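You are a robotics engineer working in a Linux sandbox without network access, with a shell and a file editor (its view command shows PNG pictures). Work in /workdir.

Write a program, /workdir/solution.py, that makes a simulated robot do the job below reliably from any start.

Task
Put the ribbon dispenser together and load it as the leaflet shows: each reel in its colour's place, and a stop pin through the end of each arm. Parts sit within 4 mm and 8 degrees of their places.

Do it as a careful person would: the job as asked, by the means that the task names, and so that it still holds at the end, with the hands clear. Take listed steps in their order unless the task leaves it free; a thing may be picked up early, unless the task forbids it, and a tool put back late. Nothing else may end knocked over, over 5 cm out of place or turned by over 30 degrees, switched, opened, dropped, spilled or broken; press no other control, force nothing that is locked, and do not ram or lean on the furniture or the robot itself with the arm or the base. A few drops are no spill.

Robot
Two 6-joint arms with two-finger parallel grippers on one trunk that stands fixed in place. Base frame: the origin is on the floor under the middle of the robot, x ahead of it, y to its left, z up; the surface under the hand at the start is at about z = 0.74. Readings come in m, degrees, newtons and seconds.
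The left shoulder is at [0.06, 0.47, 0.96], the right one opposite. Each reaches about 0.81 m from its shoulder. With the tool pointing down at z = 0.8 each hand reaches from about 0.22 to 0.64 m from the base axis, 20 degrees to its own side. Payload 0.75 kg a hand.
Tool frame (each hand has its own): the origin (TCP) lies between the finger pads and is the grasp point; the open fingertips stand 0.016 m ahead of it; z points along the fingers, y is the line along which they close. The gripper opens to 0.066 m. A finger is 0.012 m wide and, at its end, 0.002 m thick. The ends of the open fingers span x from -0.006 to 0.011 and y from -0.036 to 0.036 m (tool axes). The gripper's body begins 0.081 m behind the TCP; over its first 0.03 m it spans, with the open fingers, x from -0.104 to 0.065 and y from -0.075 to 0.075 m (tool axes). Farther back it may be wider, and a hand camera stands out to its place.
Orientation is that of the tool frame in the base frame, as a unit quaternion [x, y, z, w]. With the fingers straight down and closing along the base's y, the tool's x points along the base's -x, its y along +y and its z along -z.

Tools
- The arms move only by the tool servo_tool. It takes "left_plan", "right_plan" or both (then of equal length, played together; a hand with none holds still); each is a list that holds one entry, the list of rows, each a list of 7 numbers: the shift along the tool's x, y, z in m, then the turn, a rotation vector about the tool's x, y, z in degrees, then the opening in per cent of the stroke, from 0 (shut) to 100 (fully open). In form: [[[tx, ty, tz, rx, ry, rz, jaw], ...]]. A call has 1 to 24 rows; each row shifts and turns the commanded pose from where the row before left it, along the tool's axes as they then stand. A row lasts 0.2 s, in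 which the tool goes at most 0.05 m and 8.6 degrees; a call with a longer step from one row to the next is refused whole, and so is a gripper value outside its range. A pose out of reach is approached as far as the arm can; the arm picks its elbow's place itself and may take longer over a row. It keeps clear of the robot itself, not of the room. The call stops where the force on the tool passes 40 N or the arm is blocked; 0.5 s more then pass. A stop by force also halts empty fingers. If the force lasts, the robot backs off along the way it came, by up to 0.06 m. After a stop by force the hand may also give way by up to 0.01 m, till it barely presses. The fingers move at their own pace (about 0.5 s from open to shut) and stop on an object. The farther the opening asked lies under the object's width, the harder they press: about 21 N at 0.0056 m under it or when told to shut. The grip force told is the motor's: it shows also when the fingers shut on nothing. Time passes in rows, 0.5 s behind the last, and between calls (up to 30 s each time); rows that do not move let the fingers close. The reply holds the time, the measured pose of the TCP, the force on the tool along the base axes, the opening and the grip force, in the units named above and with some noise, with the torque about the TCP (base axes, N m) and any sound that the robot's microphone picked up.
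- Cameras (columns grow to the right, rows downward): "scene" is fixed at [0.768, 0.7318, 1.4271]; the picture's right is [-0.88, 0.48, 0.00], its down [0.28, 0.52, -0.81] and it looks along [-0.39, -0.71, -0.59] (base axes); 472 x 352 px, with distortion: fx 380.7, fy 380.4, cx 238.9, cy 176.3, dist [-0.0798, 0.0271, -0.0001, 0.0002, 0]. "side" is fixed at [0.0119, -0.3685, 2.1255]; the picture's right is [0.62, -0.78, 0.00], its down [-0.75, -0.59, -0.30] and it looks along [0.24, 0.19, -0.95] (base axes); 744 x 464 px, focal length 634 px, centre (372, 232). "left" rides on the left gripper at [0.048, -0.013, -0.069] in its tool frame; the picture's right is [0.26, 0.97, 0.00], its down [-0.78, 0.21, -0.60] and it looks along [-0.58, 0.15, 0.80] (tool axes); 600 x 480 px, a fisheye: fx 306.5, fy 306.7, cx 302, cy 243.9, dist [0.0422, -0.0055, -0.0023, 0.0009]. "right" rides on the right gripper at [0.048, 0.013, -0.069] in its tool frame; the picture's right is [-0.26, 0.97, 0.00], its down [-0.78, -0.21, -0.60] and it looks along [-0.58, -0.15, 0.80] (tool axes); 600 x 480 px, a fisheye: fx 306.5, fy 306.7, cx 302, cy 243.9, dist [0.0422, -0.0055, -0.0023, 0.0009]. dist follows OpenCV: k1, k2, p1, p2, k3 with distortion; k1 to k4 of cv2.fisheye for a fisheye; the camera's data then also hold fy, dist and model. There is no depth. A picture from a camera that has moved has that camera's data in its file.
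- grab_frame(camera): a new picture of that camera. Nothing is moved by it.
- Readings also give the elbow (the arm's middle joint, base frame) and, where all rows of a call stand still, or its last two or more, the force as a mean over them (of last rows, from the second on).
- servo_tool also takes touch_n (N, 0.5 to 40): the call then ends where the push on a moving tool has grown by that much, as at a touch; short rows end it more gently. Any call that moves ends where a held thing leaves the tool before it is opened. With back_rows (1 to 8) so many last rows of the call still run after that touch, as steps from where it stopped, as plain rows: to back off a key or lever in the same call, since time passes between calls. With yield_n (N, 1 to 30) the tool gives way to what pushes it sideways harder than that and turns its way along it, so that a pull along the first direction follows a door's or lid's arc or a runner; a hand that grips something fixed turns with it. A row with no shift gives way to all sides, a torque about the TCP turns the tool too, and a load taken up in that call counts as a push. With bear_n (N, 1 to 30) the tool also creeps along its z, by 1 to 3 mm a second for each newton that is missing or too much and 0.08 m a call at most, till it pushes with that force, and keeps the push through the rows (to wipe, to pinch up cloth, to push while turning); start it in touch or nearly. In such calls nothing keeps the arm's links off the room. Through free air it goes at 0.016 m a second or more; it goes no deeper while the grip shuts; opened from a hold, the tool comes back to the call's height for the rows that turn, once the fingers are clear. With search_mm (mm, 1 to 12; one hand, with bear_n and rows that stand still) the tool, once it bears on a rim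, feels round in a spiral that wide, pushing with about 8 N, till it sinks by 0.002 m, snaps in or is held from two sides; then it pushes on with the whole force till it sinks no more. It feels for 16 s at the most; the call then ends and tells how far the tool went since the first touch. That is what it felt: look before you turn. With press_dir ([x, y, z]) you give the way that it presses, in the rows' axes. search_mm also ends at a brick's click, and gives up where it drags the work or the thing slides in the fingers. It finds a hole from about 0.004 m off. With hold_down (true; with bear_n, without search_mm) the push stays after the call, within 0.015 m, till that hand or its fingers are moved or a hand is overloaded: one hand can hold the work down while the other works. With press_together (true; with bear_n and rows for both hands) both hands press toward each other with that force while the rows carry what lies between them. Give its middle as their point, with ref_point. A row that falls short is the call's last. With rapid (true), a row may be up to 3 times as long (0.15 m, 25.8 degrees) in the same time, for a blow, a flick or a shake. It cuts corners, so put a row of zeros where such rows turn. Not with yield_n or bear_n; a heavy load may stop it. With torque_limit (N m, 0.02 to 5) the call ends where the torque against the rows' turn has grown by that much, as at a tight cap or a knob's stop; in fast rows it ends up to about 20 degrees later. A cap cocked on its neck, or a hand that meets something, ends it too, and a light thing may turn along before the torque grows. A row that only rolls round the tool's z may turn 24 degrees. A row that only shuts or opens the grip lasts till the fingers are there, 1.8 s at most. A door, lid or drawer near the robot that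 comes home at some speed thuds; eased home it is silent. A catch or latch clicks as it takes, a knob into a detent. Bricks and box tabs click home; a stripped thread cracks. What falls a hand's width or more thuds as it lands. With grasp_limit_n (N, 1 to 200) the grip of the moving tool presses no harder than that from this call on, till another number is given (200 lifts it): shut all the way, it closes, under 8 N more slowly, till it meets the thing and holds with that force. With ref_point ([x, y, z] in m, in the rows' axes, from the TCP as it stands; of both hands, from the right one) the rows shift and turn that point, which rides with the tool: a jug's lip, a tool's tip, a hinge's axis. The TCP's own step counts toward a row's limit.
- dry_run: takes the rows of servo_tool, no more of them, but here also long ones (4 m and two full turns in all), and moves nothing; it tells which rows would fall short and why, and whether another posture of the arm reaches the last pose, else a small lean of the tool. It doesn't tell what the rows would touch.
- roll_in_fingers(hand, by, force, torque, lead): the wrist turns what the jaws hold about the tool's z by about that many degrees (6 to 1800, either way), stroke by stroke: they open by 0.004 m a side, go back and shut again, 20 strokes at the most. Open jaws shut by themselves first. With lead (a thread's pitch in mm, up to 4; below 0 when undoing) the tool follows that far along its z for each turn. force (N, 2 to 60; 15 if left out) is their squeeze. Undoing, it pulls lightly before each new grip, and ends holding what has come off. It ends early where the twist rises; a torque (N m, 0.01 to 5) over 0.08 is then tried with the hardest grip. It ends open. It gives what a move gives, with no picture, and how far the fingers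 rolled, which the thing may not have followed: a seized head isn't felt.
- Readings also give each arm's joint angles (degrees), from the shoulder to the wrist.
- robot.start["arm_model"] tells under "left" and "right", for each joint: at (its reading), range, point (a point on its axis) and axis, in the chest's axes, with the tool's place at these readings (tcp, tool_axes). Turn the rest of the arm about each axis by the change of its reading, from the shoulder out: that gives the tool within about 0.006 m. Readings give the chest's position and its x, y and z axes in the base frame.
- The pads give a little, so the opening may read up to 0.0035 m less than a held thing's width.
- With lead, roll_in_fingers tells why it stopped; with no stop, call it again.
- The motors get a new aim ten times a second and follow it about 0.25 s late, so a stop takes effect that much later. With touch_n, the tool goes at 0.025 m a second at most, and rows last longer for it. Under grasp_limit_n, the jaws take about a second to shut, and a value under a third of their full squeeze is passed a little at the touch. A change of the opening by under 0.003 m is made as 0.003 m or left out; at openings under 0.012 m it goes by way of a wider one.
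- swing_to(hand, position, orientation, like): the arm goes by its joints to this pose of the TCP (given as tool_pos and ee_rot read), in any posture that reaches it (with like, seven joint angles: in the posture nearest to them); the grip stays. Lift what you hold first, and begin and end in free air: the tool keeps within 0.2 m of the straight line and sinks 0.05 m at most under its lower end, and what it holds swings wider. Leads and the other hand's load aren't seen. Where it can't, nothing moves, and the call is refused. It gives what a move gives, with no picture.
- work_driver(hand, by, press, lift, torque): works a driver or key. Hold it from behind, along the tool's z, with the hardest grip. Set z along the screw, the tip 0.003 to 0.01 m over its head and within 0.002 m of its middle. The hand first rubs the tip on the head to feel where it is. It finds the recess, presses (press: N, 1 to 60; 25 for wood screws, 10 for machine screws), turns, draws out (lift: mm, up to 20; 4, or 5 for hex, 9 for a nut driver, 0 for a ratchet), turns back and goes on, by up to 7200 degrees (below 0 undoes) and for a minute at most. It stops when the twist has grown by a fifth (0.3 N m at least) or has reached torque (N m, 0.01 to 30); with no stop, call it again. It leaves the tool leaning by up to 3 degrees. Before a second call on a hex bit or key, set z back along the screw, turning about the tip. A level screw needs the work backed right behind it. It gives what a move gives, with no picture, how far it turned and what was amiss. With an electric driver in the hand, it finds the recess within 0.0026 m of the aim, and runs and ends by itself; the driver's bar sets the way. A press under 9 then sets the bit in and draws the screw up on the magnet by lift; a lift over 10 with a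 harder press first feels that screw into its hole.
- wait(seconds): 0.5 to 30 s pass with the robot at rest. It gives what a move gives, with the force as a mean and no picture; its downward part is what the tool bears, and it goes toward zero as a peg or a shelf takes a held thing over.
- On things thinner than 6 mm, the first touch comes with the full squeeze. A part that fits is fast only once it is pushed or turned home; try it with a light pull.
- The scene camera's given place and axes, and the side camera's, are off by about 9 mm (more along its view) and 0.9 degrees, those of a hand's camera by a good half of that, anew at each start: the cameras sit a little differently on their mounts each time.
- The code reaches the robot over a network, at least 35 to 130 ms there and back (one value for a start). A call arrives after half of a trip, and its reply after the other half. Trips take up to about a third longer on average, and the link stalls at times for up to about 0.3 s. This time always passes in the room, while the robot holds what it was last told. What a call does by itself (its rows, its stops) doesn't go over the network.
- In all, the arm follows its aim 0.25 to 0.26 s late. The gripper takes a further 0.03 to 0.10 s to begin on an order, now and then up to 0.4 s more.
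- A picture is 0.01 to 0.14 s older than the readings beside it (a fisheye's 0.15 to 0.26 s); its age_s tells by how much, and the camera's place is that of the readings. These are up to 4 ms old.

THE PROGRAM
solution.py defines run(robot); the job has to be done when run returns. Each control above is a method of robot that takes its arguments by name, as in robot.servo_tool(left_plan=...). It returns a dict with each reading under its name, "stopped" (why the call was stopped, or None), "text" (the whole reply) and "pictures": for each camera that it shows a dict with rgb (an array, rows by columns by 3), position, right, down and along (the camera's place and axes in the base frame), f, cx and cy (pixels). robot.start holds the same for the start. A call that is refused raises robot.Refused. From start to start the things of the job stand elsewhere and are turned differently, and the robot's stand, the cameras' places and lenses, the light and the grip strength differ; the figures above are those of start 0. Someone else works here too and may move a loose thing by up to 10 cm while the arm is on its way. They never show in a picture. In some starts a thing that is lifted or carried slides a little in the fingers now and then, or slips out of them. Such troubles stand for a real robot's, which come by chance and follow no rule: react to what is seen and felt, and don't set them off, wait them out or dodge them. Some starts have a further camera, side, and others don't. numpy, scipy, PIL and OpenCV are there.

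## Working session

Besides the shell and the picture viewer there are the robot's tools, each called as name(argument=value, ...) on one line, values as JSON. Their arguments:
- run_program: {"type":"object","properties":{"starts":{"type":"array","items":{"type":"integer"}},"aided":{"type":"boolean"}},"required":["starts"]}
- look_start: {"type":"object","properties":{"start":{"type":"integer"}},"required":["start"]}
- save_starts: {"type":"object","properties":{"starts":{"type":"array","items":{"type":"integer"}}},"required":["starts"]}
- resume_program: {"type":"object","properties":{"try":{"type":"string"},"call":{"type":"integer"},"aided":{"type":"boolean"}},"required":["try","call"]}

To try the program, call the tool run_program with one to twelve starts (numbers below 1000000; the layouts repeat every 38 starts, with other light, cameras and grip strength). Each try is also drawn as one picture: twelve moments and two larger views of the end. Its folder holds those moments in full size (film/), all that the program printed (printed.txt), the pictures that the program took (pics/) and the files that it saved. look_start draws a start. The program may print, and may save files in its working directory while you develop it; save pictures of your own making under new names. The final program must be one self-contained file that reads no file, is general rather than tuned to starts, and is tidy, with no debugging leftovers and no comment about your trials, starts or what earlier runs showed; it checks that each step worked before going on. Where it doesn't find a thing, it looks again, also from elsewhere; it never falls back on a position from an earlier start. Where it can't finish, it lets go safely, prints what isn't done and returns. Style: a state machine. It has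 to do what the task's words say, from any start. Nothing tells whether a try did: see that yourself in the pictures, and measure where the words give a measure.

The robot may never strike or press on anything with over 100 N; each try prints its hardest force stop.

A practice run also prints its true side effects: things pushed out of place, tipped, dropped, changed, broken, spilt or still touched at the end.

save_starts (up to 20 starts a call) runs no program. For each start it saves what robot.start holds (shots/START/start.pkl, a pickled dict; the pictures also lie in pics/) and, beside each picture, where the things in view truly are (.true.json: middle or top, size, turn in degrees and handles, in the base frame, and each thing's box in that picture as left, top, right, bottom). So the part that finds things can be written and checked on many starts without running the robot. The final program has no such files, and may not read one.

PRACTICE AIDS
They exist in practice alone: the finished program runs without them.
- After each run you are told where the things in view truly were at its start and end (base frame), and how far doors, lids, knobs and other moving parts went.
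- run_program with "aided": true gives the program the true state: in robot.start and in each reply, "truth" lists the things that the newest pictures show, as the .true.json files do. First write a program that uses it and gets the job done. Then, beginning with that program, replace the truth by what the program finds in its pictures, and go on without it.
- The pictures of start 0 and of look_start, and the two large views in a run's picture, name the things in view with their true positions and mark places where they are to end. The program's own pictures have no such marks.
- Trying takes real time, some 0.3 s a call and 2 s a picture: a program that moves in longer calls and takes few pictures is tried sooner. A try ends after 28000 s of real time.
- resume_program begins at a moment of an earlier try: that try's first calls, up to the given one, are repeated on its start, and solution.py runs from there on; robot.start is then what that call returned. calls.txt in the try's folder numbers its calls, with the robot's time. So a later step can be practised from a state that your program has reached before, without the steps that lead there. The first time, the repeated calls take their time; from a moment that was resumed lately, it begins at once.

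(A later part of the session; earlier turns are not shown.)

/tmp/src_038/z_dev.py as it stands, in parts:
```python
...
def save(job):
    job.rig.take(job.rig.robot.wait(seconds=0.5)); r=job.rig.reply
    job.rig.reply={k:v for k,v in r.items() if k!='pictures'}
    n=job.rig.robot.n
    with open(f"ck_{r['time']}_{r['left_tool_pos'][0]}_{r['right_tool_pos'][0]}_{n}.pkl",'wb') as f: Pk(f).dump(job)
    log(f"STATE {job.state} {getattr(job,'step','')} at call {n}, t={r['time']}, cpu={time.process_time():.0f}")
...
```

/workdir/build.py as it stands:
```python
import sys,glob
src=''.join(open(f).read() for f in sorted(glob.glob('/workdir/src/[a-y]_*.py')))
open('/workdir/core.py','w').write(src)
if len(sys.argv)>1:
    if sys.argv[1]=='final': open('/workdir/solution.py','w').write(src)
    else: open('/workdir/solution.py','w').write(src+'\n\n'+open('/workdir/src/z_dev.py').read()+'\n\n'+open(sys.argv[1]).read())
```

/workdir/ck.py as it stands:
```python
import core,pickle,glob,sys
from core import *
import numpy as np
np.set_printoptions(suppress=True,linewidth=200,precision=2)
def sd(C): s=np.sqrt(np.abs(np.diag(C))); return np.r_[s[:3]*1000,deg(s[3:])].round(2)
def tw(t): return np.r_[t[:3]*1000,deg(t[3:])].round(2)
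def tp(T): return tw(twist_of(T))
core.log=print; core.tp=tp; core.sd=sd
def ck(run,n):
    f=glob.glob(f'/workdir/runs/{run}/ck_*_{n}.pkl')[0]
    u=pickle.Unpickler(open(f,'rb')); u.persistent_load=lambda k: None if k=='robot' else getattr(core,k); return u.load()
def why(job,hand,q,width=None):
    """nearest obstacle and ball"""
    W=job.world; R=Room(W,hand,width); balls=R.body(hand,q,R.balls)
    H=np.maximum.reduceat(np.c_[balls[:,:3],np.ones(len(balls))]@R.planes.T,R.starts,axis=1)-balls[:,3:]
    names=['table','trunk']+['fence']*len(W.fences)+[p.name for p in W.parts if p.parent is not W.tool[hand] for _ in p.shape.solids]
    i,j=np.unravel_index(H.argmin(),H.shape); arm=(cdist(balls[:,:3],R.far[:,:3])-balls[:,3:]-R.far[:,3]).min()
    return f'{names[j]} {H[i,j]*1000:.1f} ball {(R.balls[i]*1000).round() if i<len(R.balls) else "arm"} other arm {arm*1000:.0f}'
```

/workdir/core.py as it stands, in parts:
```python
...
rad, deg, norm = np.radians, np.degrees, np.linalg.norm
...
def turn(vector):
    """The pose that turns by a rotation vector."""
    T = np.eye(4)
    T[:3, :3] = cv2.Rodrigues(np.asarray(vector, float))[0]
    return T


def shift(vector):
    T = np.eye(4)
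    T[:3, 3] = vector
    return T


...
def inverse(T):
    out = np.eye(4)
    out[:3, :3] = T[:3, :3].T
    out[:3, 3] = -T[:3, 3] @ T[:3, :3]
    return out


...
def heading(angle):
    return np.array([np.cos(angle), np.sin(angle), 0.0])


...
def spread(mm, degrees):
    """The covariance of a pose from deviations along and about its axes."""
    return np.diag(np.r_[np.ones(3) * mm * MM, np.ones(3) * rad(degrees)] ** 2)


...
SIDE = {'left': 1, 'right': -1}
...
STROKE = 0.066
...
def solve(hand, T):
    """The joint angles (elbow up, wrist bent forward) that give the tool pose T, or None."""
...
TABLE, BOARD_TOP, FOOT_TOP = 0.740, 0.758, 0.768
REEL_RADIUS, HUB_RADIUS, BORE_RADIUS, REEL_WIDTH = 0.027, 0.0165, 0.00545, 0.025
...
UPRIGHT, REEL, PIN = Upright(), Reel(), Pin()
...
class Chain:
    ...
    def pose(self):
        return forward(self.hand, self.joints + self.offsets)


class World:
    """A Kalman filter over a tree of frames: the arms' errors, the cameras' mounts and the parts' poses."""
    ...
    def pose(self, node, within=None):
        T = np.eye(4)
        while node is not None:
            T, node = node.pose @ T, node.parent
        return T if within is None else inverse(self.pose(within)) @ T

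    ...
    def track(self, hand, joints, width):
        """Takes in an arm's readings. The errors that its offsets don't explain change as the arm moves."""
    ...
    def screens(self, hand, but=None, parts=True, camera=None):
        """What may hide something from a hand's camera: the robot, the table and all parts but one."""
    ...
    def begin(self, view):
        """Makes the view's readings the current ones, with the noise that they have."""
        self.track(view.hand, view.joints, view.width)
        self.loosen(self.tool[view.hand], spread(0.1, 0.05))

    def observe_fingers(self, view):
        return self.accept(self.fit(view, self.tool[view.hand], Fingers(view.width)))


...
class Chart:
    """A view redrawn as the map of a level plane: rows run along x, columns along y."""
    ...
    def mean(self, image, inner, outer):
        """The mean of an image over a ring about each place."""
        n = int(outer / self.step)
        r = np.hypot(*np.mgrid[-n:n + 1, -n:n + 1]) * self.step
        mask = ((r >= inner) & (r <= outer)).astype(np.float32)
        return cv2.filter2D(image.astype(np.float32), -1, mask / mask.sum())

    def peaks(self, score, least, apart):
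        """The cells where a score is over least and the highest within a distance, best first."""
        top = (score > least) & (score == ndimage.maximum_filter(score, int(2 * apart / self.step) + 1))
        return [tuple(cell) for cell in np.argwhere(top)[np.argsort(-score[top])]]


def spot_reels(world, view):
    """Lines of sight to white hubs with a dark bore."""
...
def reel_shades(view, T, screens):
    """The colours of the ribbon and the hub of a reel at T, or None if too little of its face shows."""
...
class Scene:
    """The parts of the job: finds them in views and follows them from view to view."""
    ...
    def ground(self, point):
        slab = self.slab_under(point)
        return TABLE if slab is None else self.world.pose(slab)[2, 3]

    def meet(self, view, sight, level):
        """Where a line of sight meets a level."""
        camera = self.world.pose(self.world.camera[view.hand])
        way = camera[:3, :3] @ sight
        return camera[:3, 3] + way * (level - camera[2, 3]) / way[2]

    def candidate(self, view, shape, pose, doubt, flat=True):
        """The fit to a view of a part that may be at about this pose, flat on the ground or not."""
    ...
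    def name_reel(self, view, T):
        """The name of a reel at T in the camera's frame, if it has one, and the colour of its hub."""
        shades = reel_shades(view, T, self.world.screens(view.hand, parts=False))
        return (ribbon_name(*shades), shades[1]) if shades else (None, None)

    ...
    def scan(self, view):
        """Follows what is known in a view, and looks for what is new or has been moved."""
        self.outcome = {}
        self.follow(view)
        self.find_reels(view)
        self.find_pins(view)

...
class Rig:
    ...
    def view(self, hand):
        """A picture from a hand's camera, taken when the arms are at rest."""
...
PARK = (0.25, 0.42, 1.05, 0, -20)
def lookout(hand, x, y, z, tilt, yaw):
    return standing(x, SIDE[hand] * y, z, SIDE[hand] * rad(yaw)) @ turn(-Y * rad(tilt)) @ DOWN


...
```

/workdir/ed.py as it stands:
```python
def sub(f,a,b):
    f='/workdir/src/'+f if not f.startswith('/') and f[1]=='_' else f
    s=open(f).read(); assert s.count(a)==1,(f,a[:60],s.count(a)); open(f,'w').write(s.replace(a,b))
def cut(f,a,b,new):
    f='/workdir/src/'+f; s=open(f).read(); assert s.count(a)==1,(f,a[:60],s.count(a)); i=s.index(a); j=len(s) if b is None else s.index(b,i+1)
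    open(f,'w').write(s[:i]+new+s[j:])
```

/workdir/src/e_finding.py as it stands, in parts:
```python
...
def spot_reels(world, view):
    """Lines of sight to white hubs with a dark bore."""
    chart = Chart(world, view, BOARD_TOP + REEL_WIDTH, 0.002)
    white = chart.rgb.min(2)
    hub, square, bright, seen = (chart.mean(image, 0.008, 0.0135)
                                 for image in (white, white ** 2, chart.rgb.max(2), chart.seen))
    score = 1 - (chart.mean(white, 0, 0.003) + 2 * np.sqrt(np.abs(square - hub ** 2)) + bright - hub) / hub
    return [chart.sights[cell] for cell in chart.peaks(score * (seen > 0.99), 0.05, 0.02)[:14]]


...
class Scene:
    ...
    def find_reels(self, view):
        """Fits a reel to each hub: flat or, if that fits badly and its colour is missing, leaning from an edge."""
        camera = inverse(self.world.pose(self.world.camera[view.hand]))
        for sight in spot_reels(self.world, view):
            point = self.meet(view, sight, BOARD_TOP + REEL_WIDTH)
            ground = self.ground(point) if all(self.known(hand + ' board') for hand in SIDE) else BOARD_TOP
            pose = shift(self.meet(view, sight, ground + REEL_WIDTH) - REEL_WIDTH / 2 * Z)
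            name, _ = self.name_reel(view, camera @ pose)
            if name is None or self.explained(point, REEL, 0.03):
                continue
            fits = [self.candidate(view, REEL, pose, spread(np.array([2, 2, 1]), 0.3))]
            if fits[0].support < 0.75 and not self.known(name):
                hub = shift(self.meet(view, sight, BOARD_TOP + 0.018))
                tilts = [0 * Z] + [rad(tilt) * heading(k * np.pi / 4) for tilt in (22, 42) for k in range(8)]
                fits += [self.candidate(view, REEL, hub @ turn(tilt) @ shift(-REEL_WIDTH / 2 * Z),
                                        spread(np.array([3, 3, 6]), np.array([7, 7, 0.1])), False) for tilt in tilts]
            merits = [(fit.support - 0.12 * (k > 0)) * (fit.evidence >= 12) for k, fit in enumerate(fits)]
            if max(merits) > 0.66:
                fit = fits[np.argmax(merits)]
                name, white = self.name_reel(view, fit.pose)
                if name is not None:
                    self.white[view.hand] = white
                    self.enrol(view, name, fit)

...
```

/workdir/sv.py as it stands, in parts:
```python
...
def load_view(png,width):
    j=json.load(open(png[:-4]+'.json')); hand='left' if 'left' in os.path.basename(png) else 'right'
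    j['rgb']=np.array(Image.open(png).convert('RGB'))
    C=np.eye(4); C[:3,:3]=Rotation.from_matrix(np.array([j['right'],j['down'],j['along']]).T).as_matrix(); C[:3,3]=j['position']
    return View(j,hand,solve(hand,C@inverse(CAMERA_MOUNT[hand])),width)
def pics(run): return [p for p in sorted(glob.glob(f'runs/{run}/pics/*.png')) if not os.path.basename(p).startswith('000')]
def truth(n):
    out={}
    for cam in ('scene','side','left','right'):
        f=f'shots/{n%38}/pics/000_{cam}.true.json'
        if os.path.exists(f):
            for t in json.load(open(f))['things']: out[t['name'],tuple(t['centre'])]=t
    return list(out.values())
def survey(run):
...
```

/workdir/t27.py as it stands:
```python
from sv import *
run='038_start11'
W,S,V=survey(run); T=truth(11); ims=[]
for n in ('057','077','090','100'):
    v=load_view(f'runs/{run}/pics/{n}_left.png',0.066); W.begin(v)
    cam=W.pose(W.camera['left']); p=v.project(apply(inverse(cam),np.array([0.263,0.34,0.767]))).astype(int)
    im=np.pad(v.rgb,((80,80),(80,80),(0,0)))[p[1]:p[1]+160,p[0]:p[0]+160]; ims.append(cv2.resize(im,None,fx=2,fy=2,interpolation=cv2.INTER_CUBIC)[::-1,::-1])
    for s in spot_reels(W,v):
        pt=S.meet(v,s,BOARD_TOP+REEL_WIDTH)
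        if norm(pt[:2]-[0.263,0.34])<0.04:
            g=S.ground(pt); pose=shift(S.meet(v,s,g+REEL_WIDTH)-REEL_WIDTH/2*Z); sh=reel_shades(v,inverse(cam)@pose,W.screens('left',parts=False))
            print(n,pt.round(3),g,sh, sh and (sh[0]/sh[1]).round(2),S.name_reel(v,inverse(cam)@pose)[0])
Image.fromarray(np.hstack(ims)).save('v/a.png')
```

View /workdir/v/a.png

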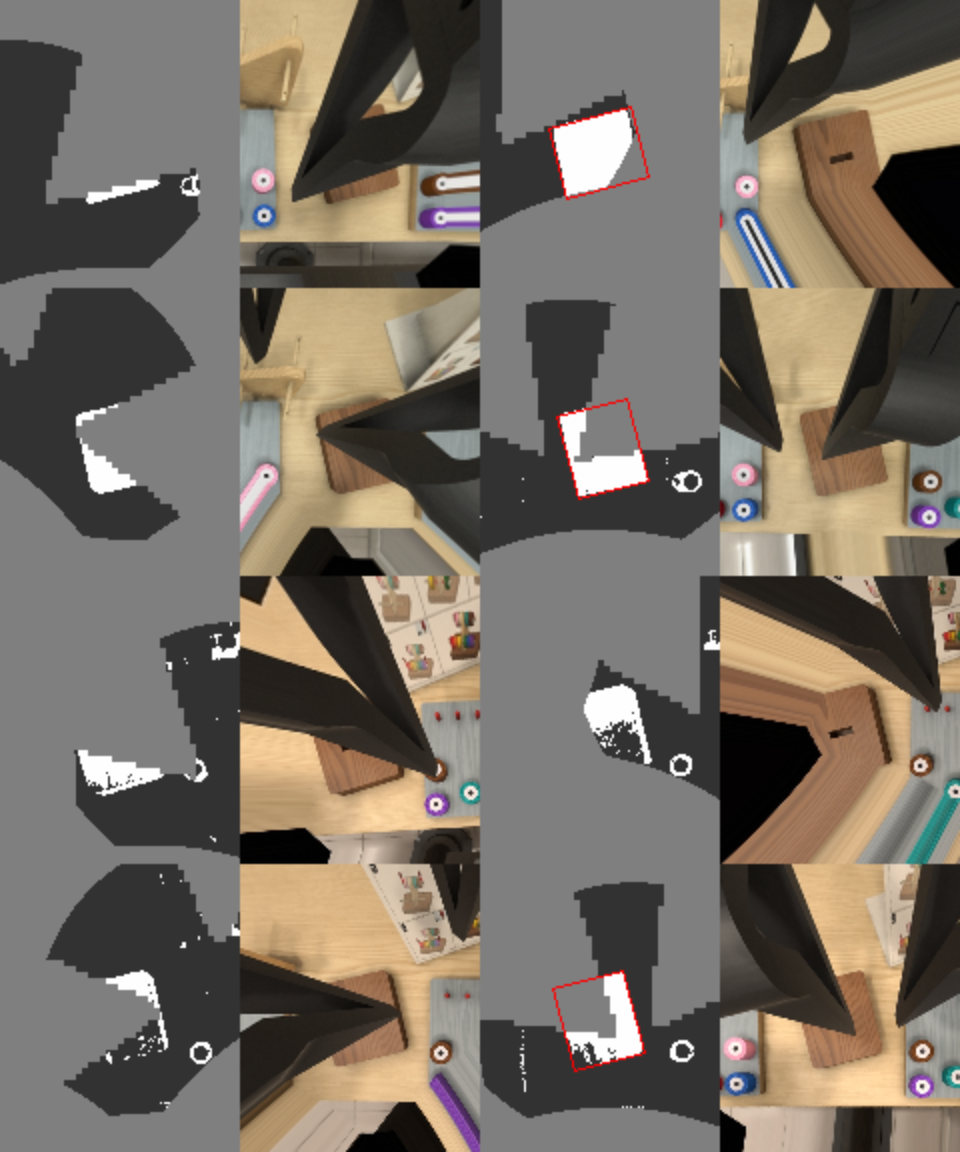

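```bash
cd /workdir && sed -i 's/    im=np.pad(v.rgb/    p=np.clip(p,0,[599,479]); im=np.pad(v.rgb/' t27.py && OMP_NUM_THREADS=1 python3 t27.py
```

```text
(no output)
```

View /workdir/v/a.png

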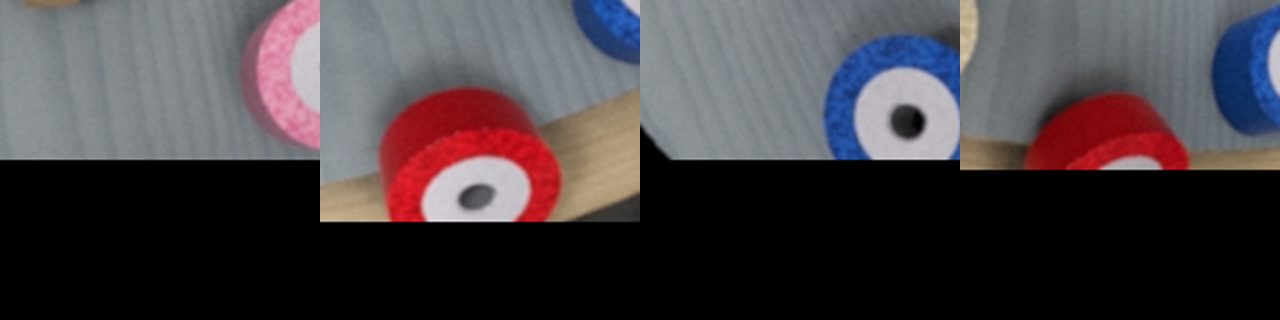

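```bash
cd /workdir && cat > t27.py <<'EOF'
from sv import *
run='038_start11'
P=pics(run)[:4]
ims=[np.array(Image.open(p).convert('RGB'))[::-1,::-1] for p in P]
Image.fromarray(np.vstack([np.hstack(ims[:2]),np.hstack(ims[2:])])).save('v/a.png')
EOF
OMP_NUM_THREADS=1 python3 t27.py
```

```text
(no output)
```

View /workdir/v/a.png

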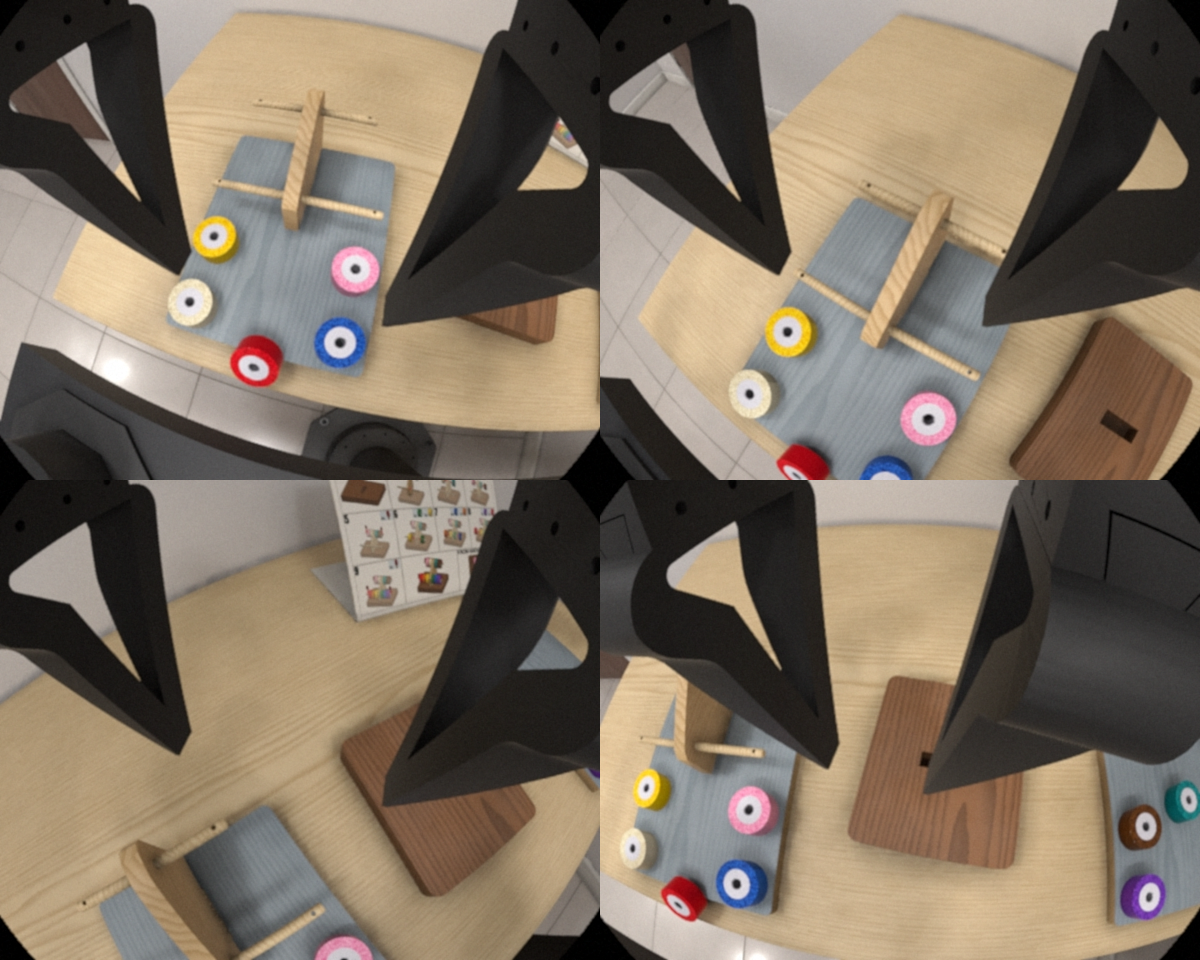

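```bash
cd /workdir && cat > t27.py <<'EOF'
from sv import *
run='038_start11'
W,S,V=survey(run); T=truth(11); ims=[]
for v in (V[0],V[3]):
    W.begin(v); cam=W.pose(W.camera['left'])
    chart = Chart(W, v, BOARD_TOP + REEL_WIDTH, 0.002)
    white = chart.rgb.min(2)
    for lo,hi in ((0.008,0.0135),(0.007,0.011),(0.0065,0.010)):
        hub, square, bright, seen = (chart.mean(image, lo,hi) for image in (white, white ** 2, chart.rgb.max(2), chart.seen))
        score = 1 - (chart.mean(white, 0, 0.003) + 2 * np.sqrt(np.abs(square - hub ** 2)) + bright - hub) / hub
        print(lo,hi,[(tuple((chart.ORIGIN+np.array(c)*chart.step).round(2).tolist()),round(float(score[c]),2)) for c in chart.peaks(score*(seen>0.99),-0.0,0.02)[:12]])
    for s in spot_reels(W,v):
        pt=S.meet(v,s,BOARD_TOP+REEL_WIDTH)
        if norm(pt[:2]-[0.263,0.34])<0.04:
            g=S.ground(pt); pose=shift(S.meet(v,s,g+REEL_WIDTH)-REEL_WIDTH/2*Z); sh=reel_shades(v,inverse(cam)@pose,W.screens('left',parts=False))
            print(pt.round(3),g,sh, sh and (sh[0]/sh[1]).round(2),S.name_reel(v,inverse(cam)@pose)[0])
EOF
OMP_NUM_THREADS=1 python3 t27.py
```

```text
0.008 0.0135 [((0.3, 0.26), 0.75), ((0.3, 0.43), 0.69), ((0.38, 0.44), 0.65), ((0.38, 0.26), 0.64)]
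0.007 0.011 [((0.3, 0.26), 0.7), ((0.3, 0.43), 0.63), ((0.38, 0.26), 0.6), ((0.38, 0.44), 0.59), ((0.25, 0.34), 0.41)]
0.0065 0.01 [((0.3, 0.26), 0.69), ((0.3, 0.43), 0.61), ((0.38, 0.26), 0.59), ((0.38, 0.44), 0.58), ((0.25, 0.34), 0.48)]
0.008 0.0135 [((0.3, 0.26), 0.74), ((0.38, 0.26), 0.7), ((0.39, -0.2), 0.65), ((0.3, 0.43), 0.6), ((0.31, -0.2), 0.6), ((0.38, 0.44), 0.54)]
0.007 0.011 [((0.3, 0.26), 0.67), ((0.38, 0.26), 0.67), ((0.39, -0.2), 0.61), ((0.3, 0.43), 0.57), ((0.31, -0.2), 0.56), ((0.38, 0.44), 0.55), ((0.42, -0.28), 0.32)]
0.0065 0.01 [((0.38, 0.26), 0.66), ((0.3, 0.26), 0.65), ((0.39, -0.2), 0.6), ((0.3, 0.43), 0.56), ((0.31, -0.2), 0.56), ((0.38, 0.44), 0.54), ((0.42, -0.28), 0.48)]
```

```bash
cd /workdir && cat > e_tmp.py <<'EOF'
from ed import *
sub('e_finding.py','chart.mean(image, 0.008, 0.0135)','chart.mean(image, 0.007, 0.011)')
EOF
python3 e_tmp.py && python3 build.py && time OMP_NUM_THREADS=1 python3 sv.py
```

```text
035_0   15s | NO fourth pin
033_1   12s | 
034_2   15s | 
035_3   19s | NO fourth pin
035_5   14s | 
034_8   15s | 
034_10  15s | 
038_20  14s | 
035_30  12s | second pin [5. 2.] 0.0
035_15  15s | 
038_11  13s | NO red; NO fourth pin
038_12  16s | third pin [ 5. -2.] 0.0
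038_13  16s | second pin [-2.  4.] 0.0; third pin [-1.  5.] 0.0; fourth pin [1. 5.] 0.0
038_16  11s | 
038_17  12s | 
038_4   14s | 
038_6   12s | 
real	2m4.878s
user	3m58.191s
sys	0m3.630s
```

```bash
cd /workdir && cat > t27.py <<'EOF'
from sv import *
run='038_start11'
W,S,V=survey(run); T=truth(11); ims=[]
v=V[0]; W.begin(v); cam=W.pose(W.camera['left']); camera=inverse(cam)
for s in spot_reels(W,v):
    pt=S.meet(v,s,BOARD_TOP+REEL_WIDTH)
    if norm(pt[:2]-[0.263,0.34])<0.04:
        for g in (BOARD_TOP,TABLE):
            pose=shift(S.meet(v,s,g+REEL_WIDTH)-REEL_WIDTH/2*Z); sh=reel_shades(v,inverse(cam)@pose,W.screens('left',parts=False))
            print(pt.round(3),g,sh, sh and (sh[0]/sh[1]).round(2),S.name_reel(v,inverse(cam)@pose)[0])
        hub = shift(S.meet(v, s, BOARD_TOP + 0.018))
        tilts = [0 * Z] + [rad(tilt) * heading(k * np.pi / 4) for tilt in (22, 42) for k in range(8)]
        for tilt in tilts:
            f=S.candidate(v, REEL, hub @ turn(tilt) @ shift(-REEL_WIDTH / 2 * Z), spread(np.array([3, 3, 6]), np.array([7, 7, 0.1])), False)
            P=cam@f.pose
            print(deg(tilt).round(),f'{f.support:.2f} {f.evidence:.0f}',P[:3,3].round(3),P[:3,2].round(2),S.name_reel(v,f.pose)[0])
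EOF
OMP_NUM_THREADS=1 python3 t27.py; cat src/c_vision.py | sed -n 95,208p
```

```text
[0.25 0.34 0.78] 0.758 [array([198. ,  32.5,  41. ]), array([226. , 211.5, 217.5])] [0.88 0.15 0.19] red
[0.25 0.34 0.78] 0.74 [array([203.,  27.,  37.]), array([225.5, 211. , 219. ])] [0.9  0.13 0.17] red
[0. 0. 0.] 0.43 30 [0.26 0.34 0.77] [-0.2   0.03  0.98] red
[22.  0.  0.] 0.41 22 [0.26 0.34 0.78] [-0.07 -0.41  0.91] red
[16. 16.  0.] 0.46 31 [0.24 0.35 0.76] [ 0.74 -0.22  0.63] red
[ 0. 22.  0.] 0.67 31 [0.24 0.34 0.77] [ 0.66 -0.21  0.72] red
[-16.  16.   0.] 0.53 26 [0.25 0.35 0.75] [ 0.12 -0.05  0.99] red
[-22.   0.   0.] 0.41 30 [0.26 0.34 0.78] [-0.17  0.03  0.99] red
[-16. -16.   0.] 0.93 30 [0.26 0.34 0.76] [-0.62 -0.02  0.79] red
[ -0. -22.   0.] 0.92 30 [0.26 0.34 0.76] [-0.62 -0.03  0.79] red
[ 16. -16.   0.] 0.94 30 [0.26 0.34 0.76] [-0.61 -0.02  0.79] red
[42.  0.  0.] 0.38 26 [0.26 0.34 0.78] [-0.11 -0.34  0.93] red
[30. 30.  0.] 0.63 29 [0.24 0.35 0.75] [ 0.6  -0.18  0.78] red
[ 0. 42.  0.] 0.66 30 [0.24 0.34 0.77] [ 0.67 -0.21  0.72] red
[-30.  30.   0.] 0.65 30 [0.24 0.34 0.77] [ 0.67 -0.18  0.72] red
[-42.   0.   0.] 0.36 30 [0.26 0.34 0.78] [-0.17  0.07  0.98] red
[-30. -30.   0.] 0.96 30 [0.26 0.34 0.76] [-0.62 -0.02  0.79] red
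[ -0. -42.   0.] 0.92 30 [0.26 0.34 0.76] [-0.62 -0.03  0.79] red
[ 30. -30.   0.] 0.90 30 [0.26 0.34 0.76] [-0.62 -0.02  0.79] red
        eye = inverse(T)[:3, 3]
        groups = shape.edges(eye)
        samples = np.vstack(groups)
        group = np.repeat(np.arange(len(groups)), [len(g) for g in groups])
        pitch = np.array([norm(g[1, :3] - g[0, :3]) for g in groups])[group]
        sight = unit(eye - samples[:, :3])
        facing = np.c_[(sight * samples[:, 6:9]).sum(1), (sight * samples[:, 9:12]).sum(1)]
        crease = (facing.min(1) > 0) & ((samples[:, 6:9] * samples[:, 9:12]).sum(1) < 0.9)
        self.points, self.tangents = samples[:, :3], samples[:, 3:6]
        points = apply(T, self.points)
        keep = (facing.max(1) > 0.1) & view.inside(view.project(points))
        if not isinstance(shape, Fingers):
            own = Screens([(T, planes, 0.0008) for planes in shape.solids], [])
            keep[keep] = ~own.hide(points[keep])
            keep[keep] = ~screens.hide(points[keep])
        self.points, self.tangents, self.weights = self.points[keep], self.tangents[keep], samples[keep, 12]
        self.crease, group = crease[keep], group[keep]
        pixels, normals = self.pixels(T)
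        apart = pixels[None] - pixels[:, None]
        across = np.abs((apart * normals[:, None]).sum(2))
        along = np.abs((apart * (normals[:, ::-1] * [1, -1])[:, None]).sum(2))
        pitch = pitch[keep] * view.focal[0] / norm(points[keep], axis=1)
        beside = (np.abs(normals @ normals.T) > 0.9) & (along < 0.6 * pitch + 1) & (group[:, None] != group)
        beside &= self.crease[:, None] | ~self.crease
        self.clear = ~(beside & (across < 3.5)).any(1)

    def pixels(self, T):
        """The samples' pixels and the edges' normals in the picture."""
        pixels = self.view.project(apply(T, self.points))
        ahead = self.view.project(apply(T, self.points + 1e-4 * self.tangents))
        return pixels, unit(ahead - pixels)[:, ::-1] * [1, -1]

    def slopes(self, T, normals):
        """How far each sample moves across its edge, in pixels, for a unit twist of the shape."""
        here = self.view.project(apply(T, self.points))
        return np.array([((self.view.project(apply(T @ nudge(1e-5 * d), self.points)) - here) * normals).sum(1)
                         for d in np.eye(6)]).T / 1e-5

    def scores(self, T, twists, blur):
        """How well the picture's edges agree with the outline for each of many twists of the shape."""
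        turns = Rotation.from_rotvec(twists[:, 3:]).as_matrix()
        points = apply(T, np.einsum('kij,nj->kni', turns, self.points) + twists[:, None, :3])
        cells = self.view.cells(points, np.einsum('kij,nj->kni', T[:3, :3] @ turns, self.tangents))
        weights = self.weights * np.where(self.crease, 0.4, 1.0)
        return self.view.ridge_maps(self.shape, blur)[cells] @ weights / weights.sum()

    def measure(self, image, T, reach):
        """The nearest strong edge across each sample: its offset and its steepness."""
        pixels, normals = self.pixels(T)
        steps = np.arange(-reach - 3, reach + 3.01, 0.5)
        across = pixels[:, None] + steps[:, None] * normals[:, None]
        along = (normals[:, ::-1] * [1, -1])[:, None]
        profile = sum(self.view.sample(image, across + k * along) for k in (-1.5, -0.5, 0.5, 1.5)) / 4
        steep = norm(ndimage.gaussian_filter1d(profile, 1.8, axis=1, order=1), axis=2) * 2
        peak = (steep[:, 1:-1] >= steep[:, :-2]) & (steep[:, 1:-1] > steep[:, 2:]) & (np.abs(steps[1:-1]) <= reach)
        best = (steep[:, 1:-1] * peak * np.exp(-0.6 * (steps[1:-1] / reach) ** 2)).argmax(1)
        rows = np.arange(len(pixels))
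        a, b, c = (steep[rows, best + k] for k in range(3))
        offsets = steps[best + 1] + np.clip(0.25 * (a - c) / (a - 2 * b + c - 1e-9), -0.25, 0.25)
        return normals, offsets, b * peak[rows, best]


def search(outline, T, covariance, blur, random):
    """The twist within a covariance at which an outline agrees best with the picture, from coarse to fine."""
    values, vectors = np.linalg.eigh(covariance)
    root = vectors * np.sqrt(values.clip(0))
    tries = random.standard_normal((2500, 6)) * 1.3
    tries[0] = 0
    for step, scale in ((0.4, blur), (0.2, (blur + 1) // 2), (0.1, (blur + 3) // 4), (0.04, 1), (0.0, 1)):
        merit = outline.scores(T, tries @ root.T, scale) - 0.004 * (tries ** 2).sum(1)
        best = tries[np.argsort(-merit)[:30]]
        tries = np.vstack([best, np.repeat(best, 25, 0) + step * random.standard_normal((750, 6))])
    return root @ best[0]


class Fit:
    """A shape fitted to a view, from a guess T of its pose in the camera's frame and that guess's covariance."""

    def __init__(self, view, shape, T, covariance, screens, random, doubt=None, start=None):
        self.twist, self.prior, self.covariance = np.zeros(6), covariance, covariance
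        self.support = self.evidence = self.surprise = 0.0
        if start is not None:
            self.twist = start
        else:
            outline = Outline(view, shape, T, screens)
            if len(outline.points) < 8:
                return
            doubt = covariance if doubt is None else doubt
            slopes = outline.slopes(T, outline.pixels(T)[1])
            blur = np.percentile(np.sqrt(((slopes @ doubt) * slopes).sum(1)), 80)
            if blur > 1.8:
                self.twist = search(outline, T, doubt, int(np.clip(blur / 2.5, 1, 8)), random)
        image, prior = view.channels(shape), np.linalg.inv(covariance)
        for reach, anew in ((4.0, self.twist.any()), (3.0, False), (2.0, True), (2.0, False)):
            now = T @ nudge(self.twist)
            if anew:
                outline = Outline(view, shape, now, screens)
                if outline.clear.sum() < 8:
                    return
            normals, offsets, steepness = outline.measure(image, now, reach)
            slopes = outline.slopes(now, normals)
            weights = outline.weights * outline.clear * np.clip((steepness - 0.7) / 3, 0, 1) / 0.3 ** 2
            step = np.zeros(6)
            for scale in (reach / 2, reach / 3, reach / 4):
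                trust = weights / (1 + ((offsets - slopes @ step) / scale) ** 2) ** 2
                information = prior + slopes.T @ (slopes * trust[:, None])
                step = np.linalg.solve(information, slopes.T @ (trust * offsets) - prior @ self.twist)
            self.twist = twist_of(nudge(self.twist) @ nudge(step))
        self.pose, self.covariance = T @ nudge(self.twist), np.linalg.inv(information)
        self.outline, self.met = outline, (np.abs(offsets - slopes @ step) < 0.9) & (steepness > 1.2)
        counted = outline.weights * outline.clear * np.where(outline.crease, 0.3, 1.0)
        self.evidence = counted.sum()
        self.support = counted @ self.met / self.evidence
        self.surprise = self.twist @ prior @ self.twist
```

```bash
cd /workdir && cat > t27.py <<'EOF'
from sv import *
run='038_start11'
W=World(); S=Scene(W); P=pics(run)[:8]
for h in SIDE: W.track(h,solve(h,lookout(h,*PARK)),STROKE)
_a=World.accept
def acc(s,f,least=0.55):
    r=_a(s,f,least); print('accept',r,round(f.support,2),round(f.evidence),round(f.surprise,1)); return r
World.accept=acc
_c=Scene.candidate
def cand(s,v,shape,pose,*a):
    f=_c(s,v,shape,pose,*a); print('  cand',pose[:3,3].round(3),round(f.support,2),round(f.evidence)); return f
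Scene.candidate=cand
v=load_view(P[0],0.066); W.begin(v); W.observe_fingers(v); S.scan(v); print({k:p.lost for k,p in S.named.items()})
EOF
OMP_NUM_THREADS=1 python3 t27.py
```

```text
accept True 0.93 24 2.4
  cand [0.31 0.26 0.77] 1.0 26
accept True 1.0 26 0.2
  cand [0.31 0.44 0.77] 0.96 31
accept True 0.96 31 3.2
  cand [0.25 0.34 0.77] 0.32 24
{'blue': False, 'cream': False}
```

```bash
cd /workdir && cat > e_tmp.py <<'EOF'
from ed import *
sub('e_finding.py','''        camera = inverse(self.world.pose(self.world.camera[view.hand]))
        for sight in spot_reels''','''        for sight in spot_reels''')
sub('e_finding.py','self.name_reel(view, camera @ pose)','self.name_reel(view, inverse(self.world.pose(self.world.camera[view.hand])) @ pose)')
EOF
python3 e_tmp.py && python3 build.py && time OMP_NUM_THREADS=1 python3 sv.py
```

```text
035_0   13s | NO fourth pin
033_1   14s | 
034_2   13s | 
035_3   16s | NO fourth pin
035_5   11s | 
034_8   13s | 
034_10  14s | 
038_20  11s | 
035_30  9s | 
035_15  11s | 
038_11  14s | red tilt 39/40 z763
038_12  10s | 
038_13  10s | second pin [-2.  3.] 0.0; third pin [0. 5.] 0.0; fourth pin [-2.  4.] 0.0
038_16  10s | 
038_17  10s | 
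038_4   9s | 
038_6   9s | 
real	1m45.408s
user	3m13.754s
sys	0m3.949s
```

```bash
cd /workdir && cat src/b_shapes.py
```

```text
# ---------------------------------------------------------------- the parts' shapes

TABLE, BOARD_TOP, FOOT_TOP = 0.740, 0.758, 0.768
REEL_RADIUS, HUB_RADIUS, BORE_RADIUS, REEL_WIDTH = 0.027, 0.0165, 0.00545, 0.025
PIN_RADIUS, PIN_HEAD, SHAFT_RADIUS, PIN_SHAFT = 0.006, 0.018, 0.002, 0.014
PLATE_HALF, TENON_DEPTH, ROD_RADIUS = 0.009, 0.020, 0.005
PLATE_OUTLINE = np.array([[72, 0], [72, 100], [66, 108.5], [56, 111.5], [36, 109], [-66, 60.5], [-72, 52],
                          [-72, 0]]) * MM
# Each of the upright's two rods: its y and z, and how far its holes and its ends lie from the plate's middle.
RODS = {'upper': (0.050, 0.088, 0.068, 0.078), 'lower': (-0.050, 0.043, 0.0935, 0.1035)}


def edge(points, tangents, face, other_face):
    """Samples of an edge: point, tangent, the normals of the two faces that meet there, and a weight."""
    n = len(points)
    columns = [np.broadcast_to(np.asarray(c, float), (n, 3)) for c in (points, tangents, face, other_face)]
    return np.c_[np.hstack(columns), np.full(n, min(1.0, 4.0 / n))]


def straight(a, b, n, face, other_face):
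    return edge(np.linspace(a, b, n), unit(np.subtract(b, a)), face, other_face)


def spokes(axis, n):
    u = unit(np.cross(axis, [0.3, 0.5, 0.81]))
    angles = np.linspace(0, 2 * np.pi, n, endpoint=False)[:, None]
    return np.cos(angles) * u + np.sin(angles) * np.cross(axis, u)


def ring(centre, axis, radius, n, rim=False):
    """A circle on the face whose normal is axis: a mark on that face, or the rim of a cylinder."""
    out = spokes(axis, n)
    samples = edge(centre + radius * out, np.cross(axis, out), axis, out if rim else axis)
    samples[:, 12] *= 2
    return samples


def flanks(a, b, radius, n, eye):
    """The two lines that bound a cylinder as it is seen from eye."""
    axis = unit(b - a)
    toward = eye - a - axis * (axis @ (eye - a))
    near = min(radius / (norm(toward) + 1e-9), 1.0)
    if near > 0.9:
        return []
    normals = [near * unit(toward) + s * np.sqrt(1 - near ** 2) * np.cross(axis, unit(toward)) for s in (1, -1)]
    return [straight(a + radius * m, b + radius * m, n, unit(eye - a), -unit(eye - a)) for m in normals]


def solid(points):
    """The planes (outward normal, offset) of the convex hull of some points."""
    return np.unique(ConvexHull(points).equations.round(6) + 0.0, axis=0)


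def box(low, high):
    return np.array(list(itertools.product(*zip(low, high))))


def cylinder(a, b, radius):
    rim = radius * spokes(unit(np.subtract(b, a)), 16)
    return np.vstack([a + rim, b + rim])


class Shape:
    """A part's convex pieces, and the edges that it shows to an eye given in the part's own frame."""
    round = False

    def __init__(self, *pieces):
        self.corners = np.vstack(pieces)
        self.solids = [solid(piece) for piece in pieces]
        self.radius = norm(self.corners, axis=1).max()
        self.balls = np.c_[self.corners, np.zeros(len(self.corners))]

    def edges(self, eye):
        return []

    def nearest(self, T, other):
        """Of the poses in which the part looks as it does at T, the one nearest to another pose."""
        return frame(T[:3, 3], T[:3, 2], other[:3, 1]) if self.round else T


class Slab(Shape):
    """A board or the foot, with its origin in the middle of its top. The foot's slot runs along y."""

    def __init__(self, half_x, half_y, height, slot=False):
        super().__init__(box([-half_x, -half_y, -height], [half_x, half_y, 0]))
        self.half = np.array([half_x, half_y])
        self.lines = []
        for out, along in ((X, Y), (-X, Y), (Y, X), (-Y, X)):
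            middle, reach = out * np.r_[self.half, 0], along * np.r_[self.half - 0.018, 0]
            self.lines.append(straight(middle - reach, middle + reach, 20, Z, out))
            self.lines.append(straight(middle - reach - height * Z, middle + reach - height * Z, 10, -Z, out))
            if slot:
                middle, reach = out * [0.0091, 0.030, 0], along * [0.005, 0.025, 0]
                self.lines.append(straight(middle - reach, middle + reach, 10 if out[0] else 4, Z, Z))

    def edges(self, eye):
        return self.lines

    def nearest(self, T, other):
        return T if T[:3, 0] @ other[:3, 0] > 0 else T @ turn(np.pi * Z)


class Upright(Shape):
    """Origin at the root of the tenon; x along the rods, to the right as seen from the front; z up."""
    girth = 2 * PLATE_HALF

    def __init__(self):
        plate = np.array([[x, y, z] for x in (-PLATE_HALF, PLATE_HALF) for y, z in PLATE_OUTLINE])
        super().__init__(plate, box([-PLATE_HALF, -0.03, -TENON_DEPTH], [PLATE_HALF, 0.03, 0]),
                         *(cylinder([-end, y, z], [end, y, z], ROD_RADIUS) for y, z, _, end in RODS.values()))
        self.lines = []
        for s in (1, -1):
            for a, b, n, out in (((72, 5), (72, 94), 12, Y), ((-72, 5), (-72, 47), 7, -Y),
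                                 ((-58, 64.5), (32, 107.5), 16, unit([0, -0.477, 1])),
                                 ((35, 0), (68, 0), 5, -Z), ((-35, 0), (-68, 0), 5, -Z),
                                 ((30, -4), (30, -16), 3, Y), ((-30, -4), (-30, -16), 3, -Y),
                                 ((-25, -20), (25, -20), 7, -Z)):
                ends = [np.r_[s * PLATE_HALF, np.array(p) * MM] for p in (a, b)]
                self.lines.append(straight(*ends, n, s * X, out))

    def edges(self, eye):
        found = list(self.lines)
        for (y, z, hole, end), s in itertools.product(RODS.values(), (1, -1)):
            tip = np.array([s * end, y, z])
            found += flanks(np.array([s * 0.014, y, z]), tip - s * 0.003 * X, ROD_RADIUS, 12, eye)
            if norm(eye - tip) < 0.2:
                found.append(ring(tip - s * MM * X, s * X, ROD_RADIUS, 10))
                out = spokes(Z, 10)
                rim = 0.0021 * out + [s * hole, 0, 0]
                rim[:, 2] = np.sqrt(ROD_RADIUS ** 2 - rim[:, 1] ** 2)
                up = unit(rim * [0, 1, 1])
                found.append(edge(rim + [0, y, z], np.cross(up, out), up, up))
        return found


class Reel(Shape):
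    """Origin in its middle, z along its bore."""
    round, girth = True, 2 * REEL_RADIUS

    def __init__(self):
        super().__init__(cylinder(-REEL_WIDTH / 2 * Z, REEL_WIDTH / 2 * Z, REEL_RADIUS))
        self.lines = [ring(s * REEL_WIDTH / 2 * Z, s * Z, radius, n, radius == REEL_RADIUS) for s in (1, -1)
                      for radius, n in ((BORE_RADIUS, 12), (HUB_RADIUS, 24), (REEL_RADIUS, 24))]

    def edges(self, eye):
        return self.lines + flanks(-0.009 * Z, 0.009 * Z, REEL_RADIUS, 4, eye)


class Pin(Shape):
    """Origin under the head, z from the shaft to the head."""
    round, girth = True, 2 * PIN_RADIUS

    def __init__(self):
        head = np.vstack([cylinder(0 * Z, (PIN_HEAD - 0.0015) * Z, PIN_RADIUS), PIN_HEAD * Z + 0.0045 * spokes(Z, 16)])
        super().__init__(head, cylinder(-PIN_SHAFT * Z, 0 * Z, SHAFT_RADIUS))
        self.lines = [ring(PIN_HEAD * Z, Z, 0.0045, 16), ring(0 * Z, -Z, PIN_RADIUS, 20, True),
                      ring(-PIN_SHAFT * Z, -Z, SHAFT_RADIUS, 12, True)]

    def edges(self, eye):
        return (self.lines + flanks(0.001 * Z, (PIN_HEAD - 0.003) * Z, PIN_RADIUS, 6, eye)
                + flanks(-(PIN_SHAFT - 0.002) * Z, -0.002 * Z, SHAFT_RADIUS, 6, eye))


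class Fingers(Shape):
    """Both fingers at some opening, in the tool frame, with the edges that the hand's own camera sees."""

    def __init__(self, width):
        super().__init__(*(finger_corners(width, s, (0, 0.03, 0.06, 0.095)) for s in (1, -1)))
        self.lines = []
        for s in (1, -1):
            near, far = np.array([0.0091, s * width / 2, 0.015]), np.array([-0.0005, s * width / 2, 0.015])
            outer = near + s * 0.0025 * Y
            for a, way, n in ((near, far - near, 5), (far, 0.04 * np.array([-0.3527, s * 0.0968, -1]), 14),
                              (outer, 0.03 * np.array([0.205, s * 0.4172, -1]), 14)):
                margin = 0.2 if n == 5 else 0.08
                self.lines.append(straight(a + margin * way, a + (1 - margin) * way, n, X - Z, Z - X))

    def edges(self, eye):
        return self.lines


FOOT, BOARD = Slab(0.105, 0.090, 0.028, slot=True), Slab(0.150, 0.120, 0.018)
UPRIGHT, REEL, PIN = Upright(), Reel(), Pin()
TRUNK = solid(box([-0.3, -0.7, 0], [0.18, 0.7, 0.84]))
```

```bash
cd /workdir && grep -n "STATE\|TROUBLE\|view\|==" runs/038_start17/log.txt | sed -n 12,70p | cut -c1-200
```

```text
35:STATE place_foot 0 at call 46, t=95.0, cpu=17
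36:STATE take_upright 0 at call 47, t=96.1, cpu=17
37:  view 45 l foot:1.00/25/5 right board:0.98/11/13 purple:0.87/27/0 brown:0.83/31/4 teal:0.99/27/1 orange:0.90/20/1 green:1.00/21/0
39:  view 50 l upright:0.87/30/3 left board:1.00/5/5 foot:0.98/3/0 pink:1.00/28/1
41:  view 53 l upright:0.87/25/6 left board:1.00/3/2 foot:0.51/2/0 pink:1.00/6/0
50:TROUBLE take_upright 0 the upright does not show where it should be
51:STATE seat_upright 0 at call 61, t=114.9, cpu=18
52:  view 60 l upright:0.34/22/12 upright:0.33/22/9 upright:0.51/16/24 upright:0.45/28/6 left board:1.00/4/1 foot:1.00/3/0 pink:1.00/12/1
57:TROUBLE seat_upright 0 the upright does not show where it should be
58:STATE seat_upright 0 at call 68, t=138.1, cpu=21
59:  view 67 r foot:0.71/29/6 foot:0.71/29/3 upright:0.32/45/8 upright:0.34/44/14 upright:0.39/35/32 upright:0.37/34/7 right board:1.00/6/4 purple:0.71/18/7 brown:0.87/31/2 blue:1.00/17/0 pink:0.87/16
62:TROUBLE seat_upright 0 the upright does not show where it should be
63:STATE seat_upright 0 at call 73, t=144.3, cpu=23
64:TROUBLE seat_upright 0 there is no room for the left hand
65:STATE seat_upright 0 at call 74, t=145.4, cpu=23
66:TROUBLE seat_upright 0 there is no room for the left hand
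67:STATE put_down 0 at call 75, t=146.6, cpu=23
68:  view 72 r foot:0.60/27/0 foot:0.61/27/0 foot:0.61/27/0 foot:0.61/27/0 upright:0.31/44/4 upright:0.31/45/4 upright:0.29/44/18 upright:0.39/37/12 right board:1.00/7/0 purple:1.00/10/8 brown:0.85/30
74:STATE place_foot 0 at call 81, t=163.3, cpu=23
75:STATE take_upright 0 at call 82, t=164.4, cpu=23
79:  view 87 l upright:0.98/29/0 left board:0.94/6/8 foot:0.91/5/1 yellow:0.96/24/4 pink:0.97/31/1 cream:0.96/28/0 red:1.00/16/1 blue:0.91/9/0
81:  view 90 l upright:0.92/20/3 left board:1.00/3/1 foot:0.86/1/0 yellow:0.71/22/1 pink:0.88/11/0 red:0.95/14/1 cream:0.81/19/0
86:STATE seat_upright 0 at call 96, t=186.9, cpu=25
87:  view 95 l upright:0.92/18/1 left board:0.94/4/0 foot:1.00/1/2 yellow:0.83/20/1 pink:0.87/14/0 red:0.98/4/1 cream:0.92/29/1
92:  view 102 r foot:1.00/20/2 upright:0.79/50/8 upright:0.79/50/2
100:== [-0.18  5.07 -4.22  4.4  -4.67  0.15] [349.8   -2.57 -93.28]
101:  view 109 r foot:0.95/15/1 upright:0.86/52/16
104:== [-0.65  0.24 -8.82  4.61  0.56  0.03] [349.57  -0.94 -93.28]
105:  view 113 r foot:0.82/10/1 upright:0.94/38/10
108:== [ -0.78  -0.23 -19.6   -0.13   0.22   0.08] [348.92  -0.8  -93.37]
109:  view 117 r foot:0.76/9/0 foot:0.76/9/0 upright:0.84/34/3
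112:== [ -0.14  -0.01 -19.61  -0.04   0.27   0.09] [348.8   -0.67 -93.31]
113:  view 121 r foot:0.93/9/0 upright:0.77/34/5 upright:0.82/34/1
116:STATE take_reel 0 at call 126, t=236.3, cpu=29
117:  view 125 r foot:0.98/9/0 upright:0.73/34/1
122:  view 132 l cream:1.00/24/6 left board:0.94/7/2 red:0.80/10/3 yellow:0.70/29/1 blue:0.60/8/1
130:STATE thread_reel 0 at call 140, t=261.9, cpu=30
131:  view 139 l cream:0.99/24/0 left board:0.88/5/0 red:0.85/16/1 yellow:0.79/28/1 blue:1.00/5/3
134:  view 144 l cream:0.94/24/1 foot:1.00/3/2 foot:1.00/3/0 foot:1.00/3/0 foot:1.00/3/0 upright:0.79/30/3 foot:1.00/3/1
138:  view 148 l cream:0.13/24/1 cream:1.00/24/10 foot:0.91/11/5 upright:0.82/29/11 right board:0.90/5/1
141:  view 151 l cream:0.97/24/0 foot:0.88/10/4 upright:0.93/27/8 right board:0.88/5/1
144:  view 154 l cream:0.94/24/0 foot:0.89/11/2 upright:0.87/27/8 right board:0.92/5/1
147:  view 157 l cream:1.00/24/0 foot:0.98/9/1 upright:0.63/23/5 right board:0.99/5/1
149:  view 160 l cream:0.90/19/0 foot:1.00/2/0 foot:1.00/2/0 foot:1.00/2/0 foot:1.00/2/0 upright:0.80/20/0 foot:0.90/2/0 right board:1.00/6/1
152:STATE push_reel 0 at call 165, t=298.5, cpu=33
154:STATE take_reel 1 at call 166, t=299.6, cpu=33
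155:  view 164 l foot:1.00/2/0 foot:1.00/2/0 foot:1.00/2/0 foot:1.00/2/0 upright:0.93/25/0 cream:0.92/20/2 foot:1.00/2/0 right board:0.97/6/1
159:TROUBLE take_reel 1 the teal does not show where it should be
160:  view 171 r teal:0.06/24/1 teal:0.04/24/1 teal:0.15/24/5 teal:0.95/30/25 right board:1.00/5/4 purple:0.88/9/2 orange:0.80/31/6 brown:0.79/17/1 first pin:1.00/3/6
162:STATE search 1 at call 173, t=314.7, cpu=34
164:STATE take_reel 1 at call 177, t=322.0, cpu=36
165:  view 176 r teal:0.06/26/1 teal:0.21/26/2 teal:0.22/28/5 teal:1.00/28/21 right board:1.00/10/2 foot:1.00/6/2 orange:1.00/25/12 purple:0.85/27/6 green:0.96/28/1 brown:0.90/31/5 teal:0.98/31/1 foot
167:  view 180 r teal:1.00/24/6 right board:0.97/7/1 brown:0.69/20/2 green:0.79/29/2 purple:1.00/8/0 orange:0.80/5/0 third pin:0.97/18/7
173:STATE thread_reel 1 at call 187, t=336.0, cpu=37
174:  view 186 r teal:1.00/24/0 right board:0.97/6/2 brown:0.78/9/1 green:0.77/29/1 purple:1.00/11/0 orange:0.71/4/0 third pin:1.00/11/2
177:  view 191 r teal:1.00/24/0 foot:1.00/3/0 foot:1.00/3/0 foot:1.00/3/0 foot:1.00/3/0 upright:0.82/31/5 foot:1.00/3/1 blue:0.70/10/0
181:  view 195 r teal:0.97/24/0 foot:1.00/9/3 upright:0.87/27/6
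184:  view 198 r teal:0.97/24/0 foot:0.96/9/3 upright:0.89/27/2
187:  view 201 r teal:0.94/24/0 foot:0.98/9/1 upright:0.82/27/3
```

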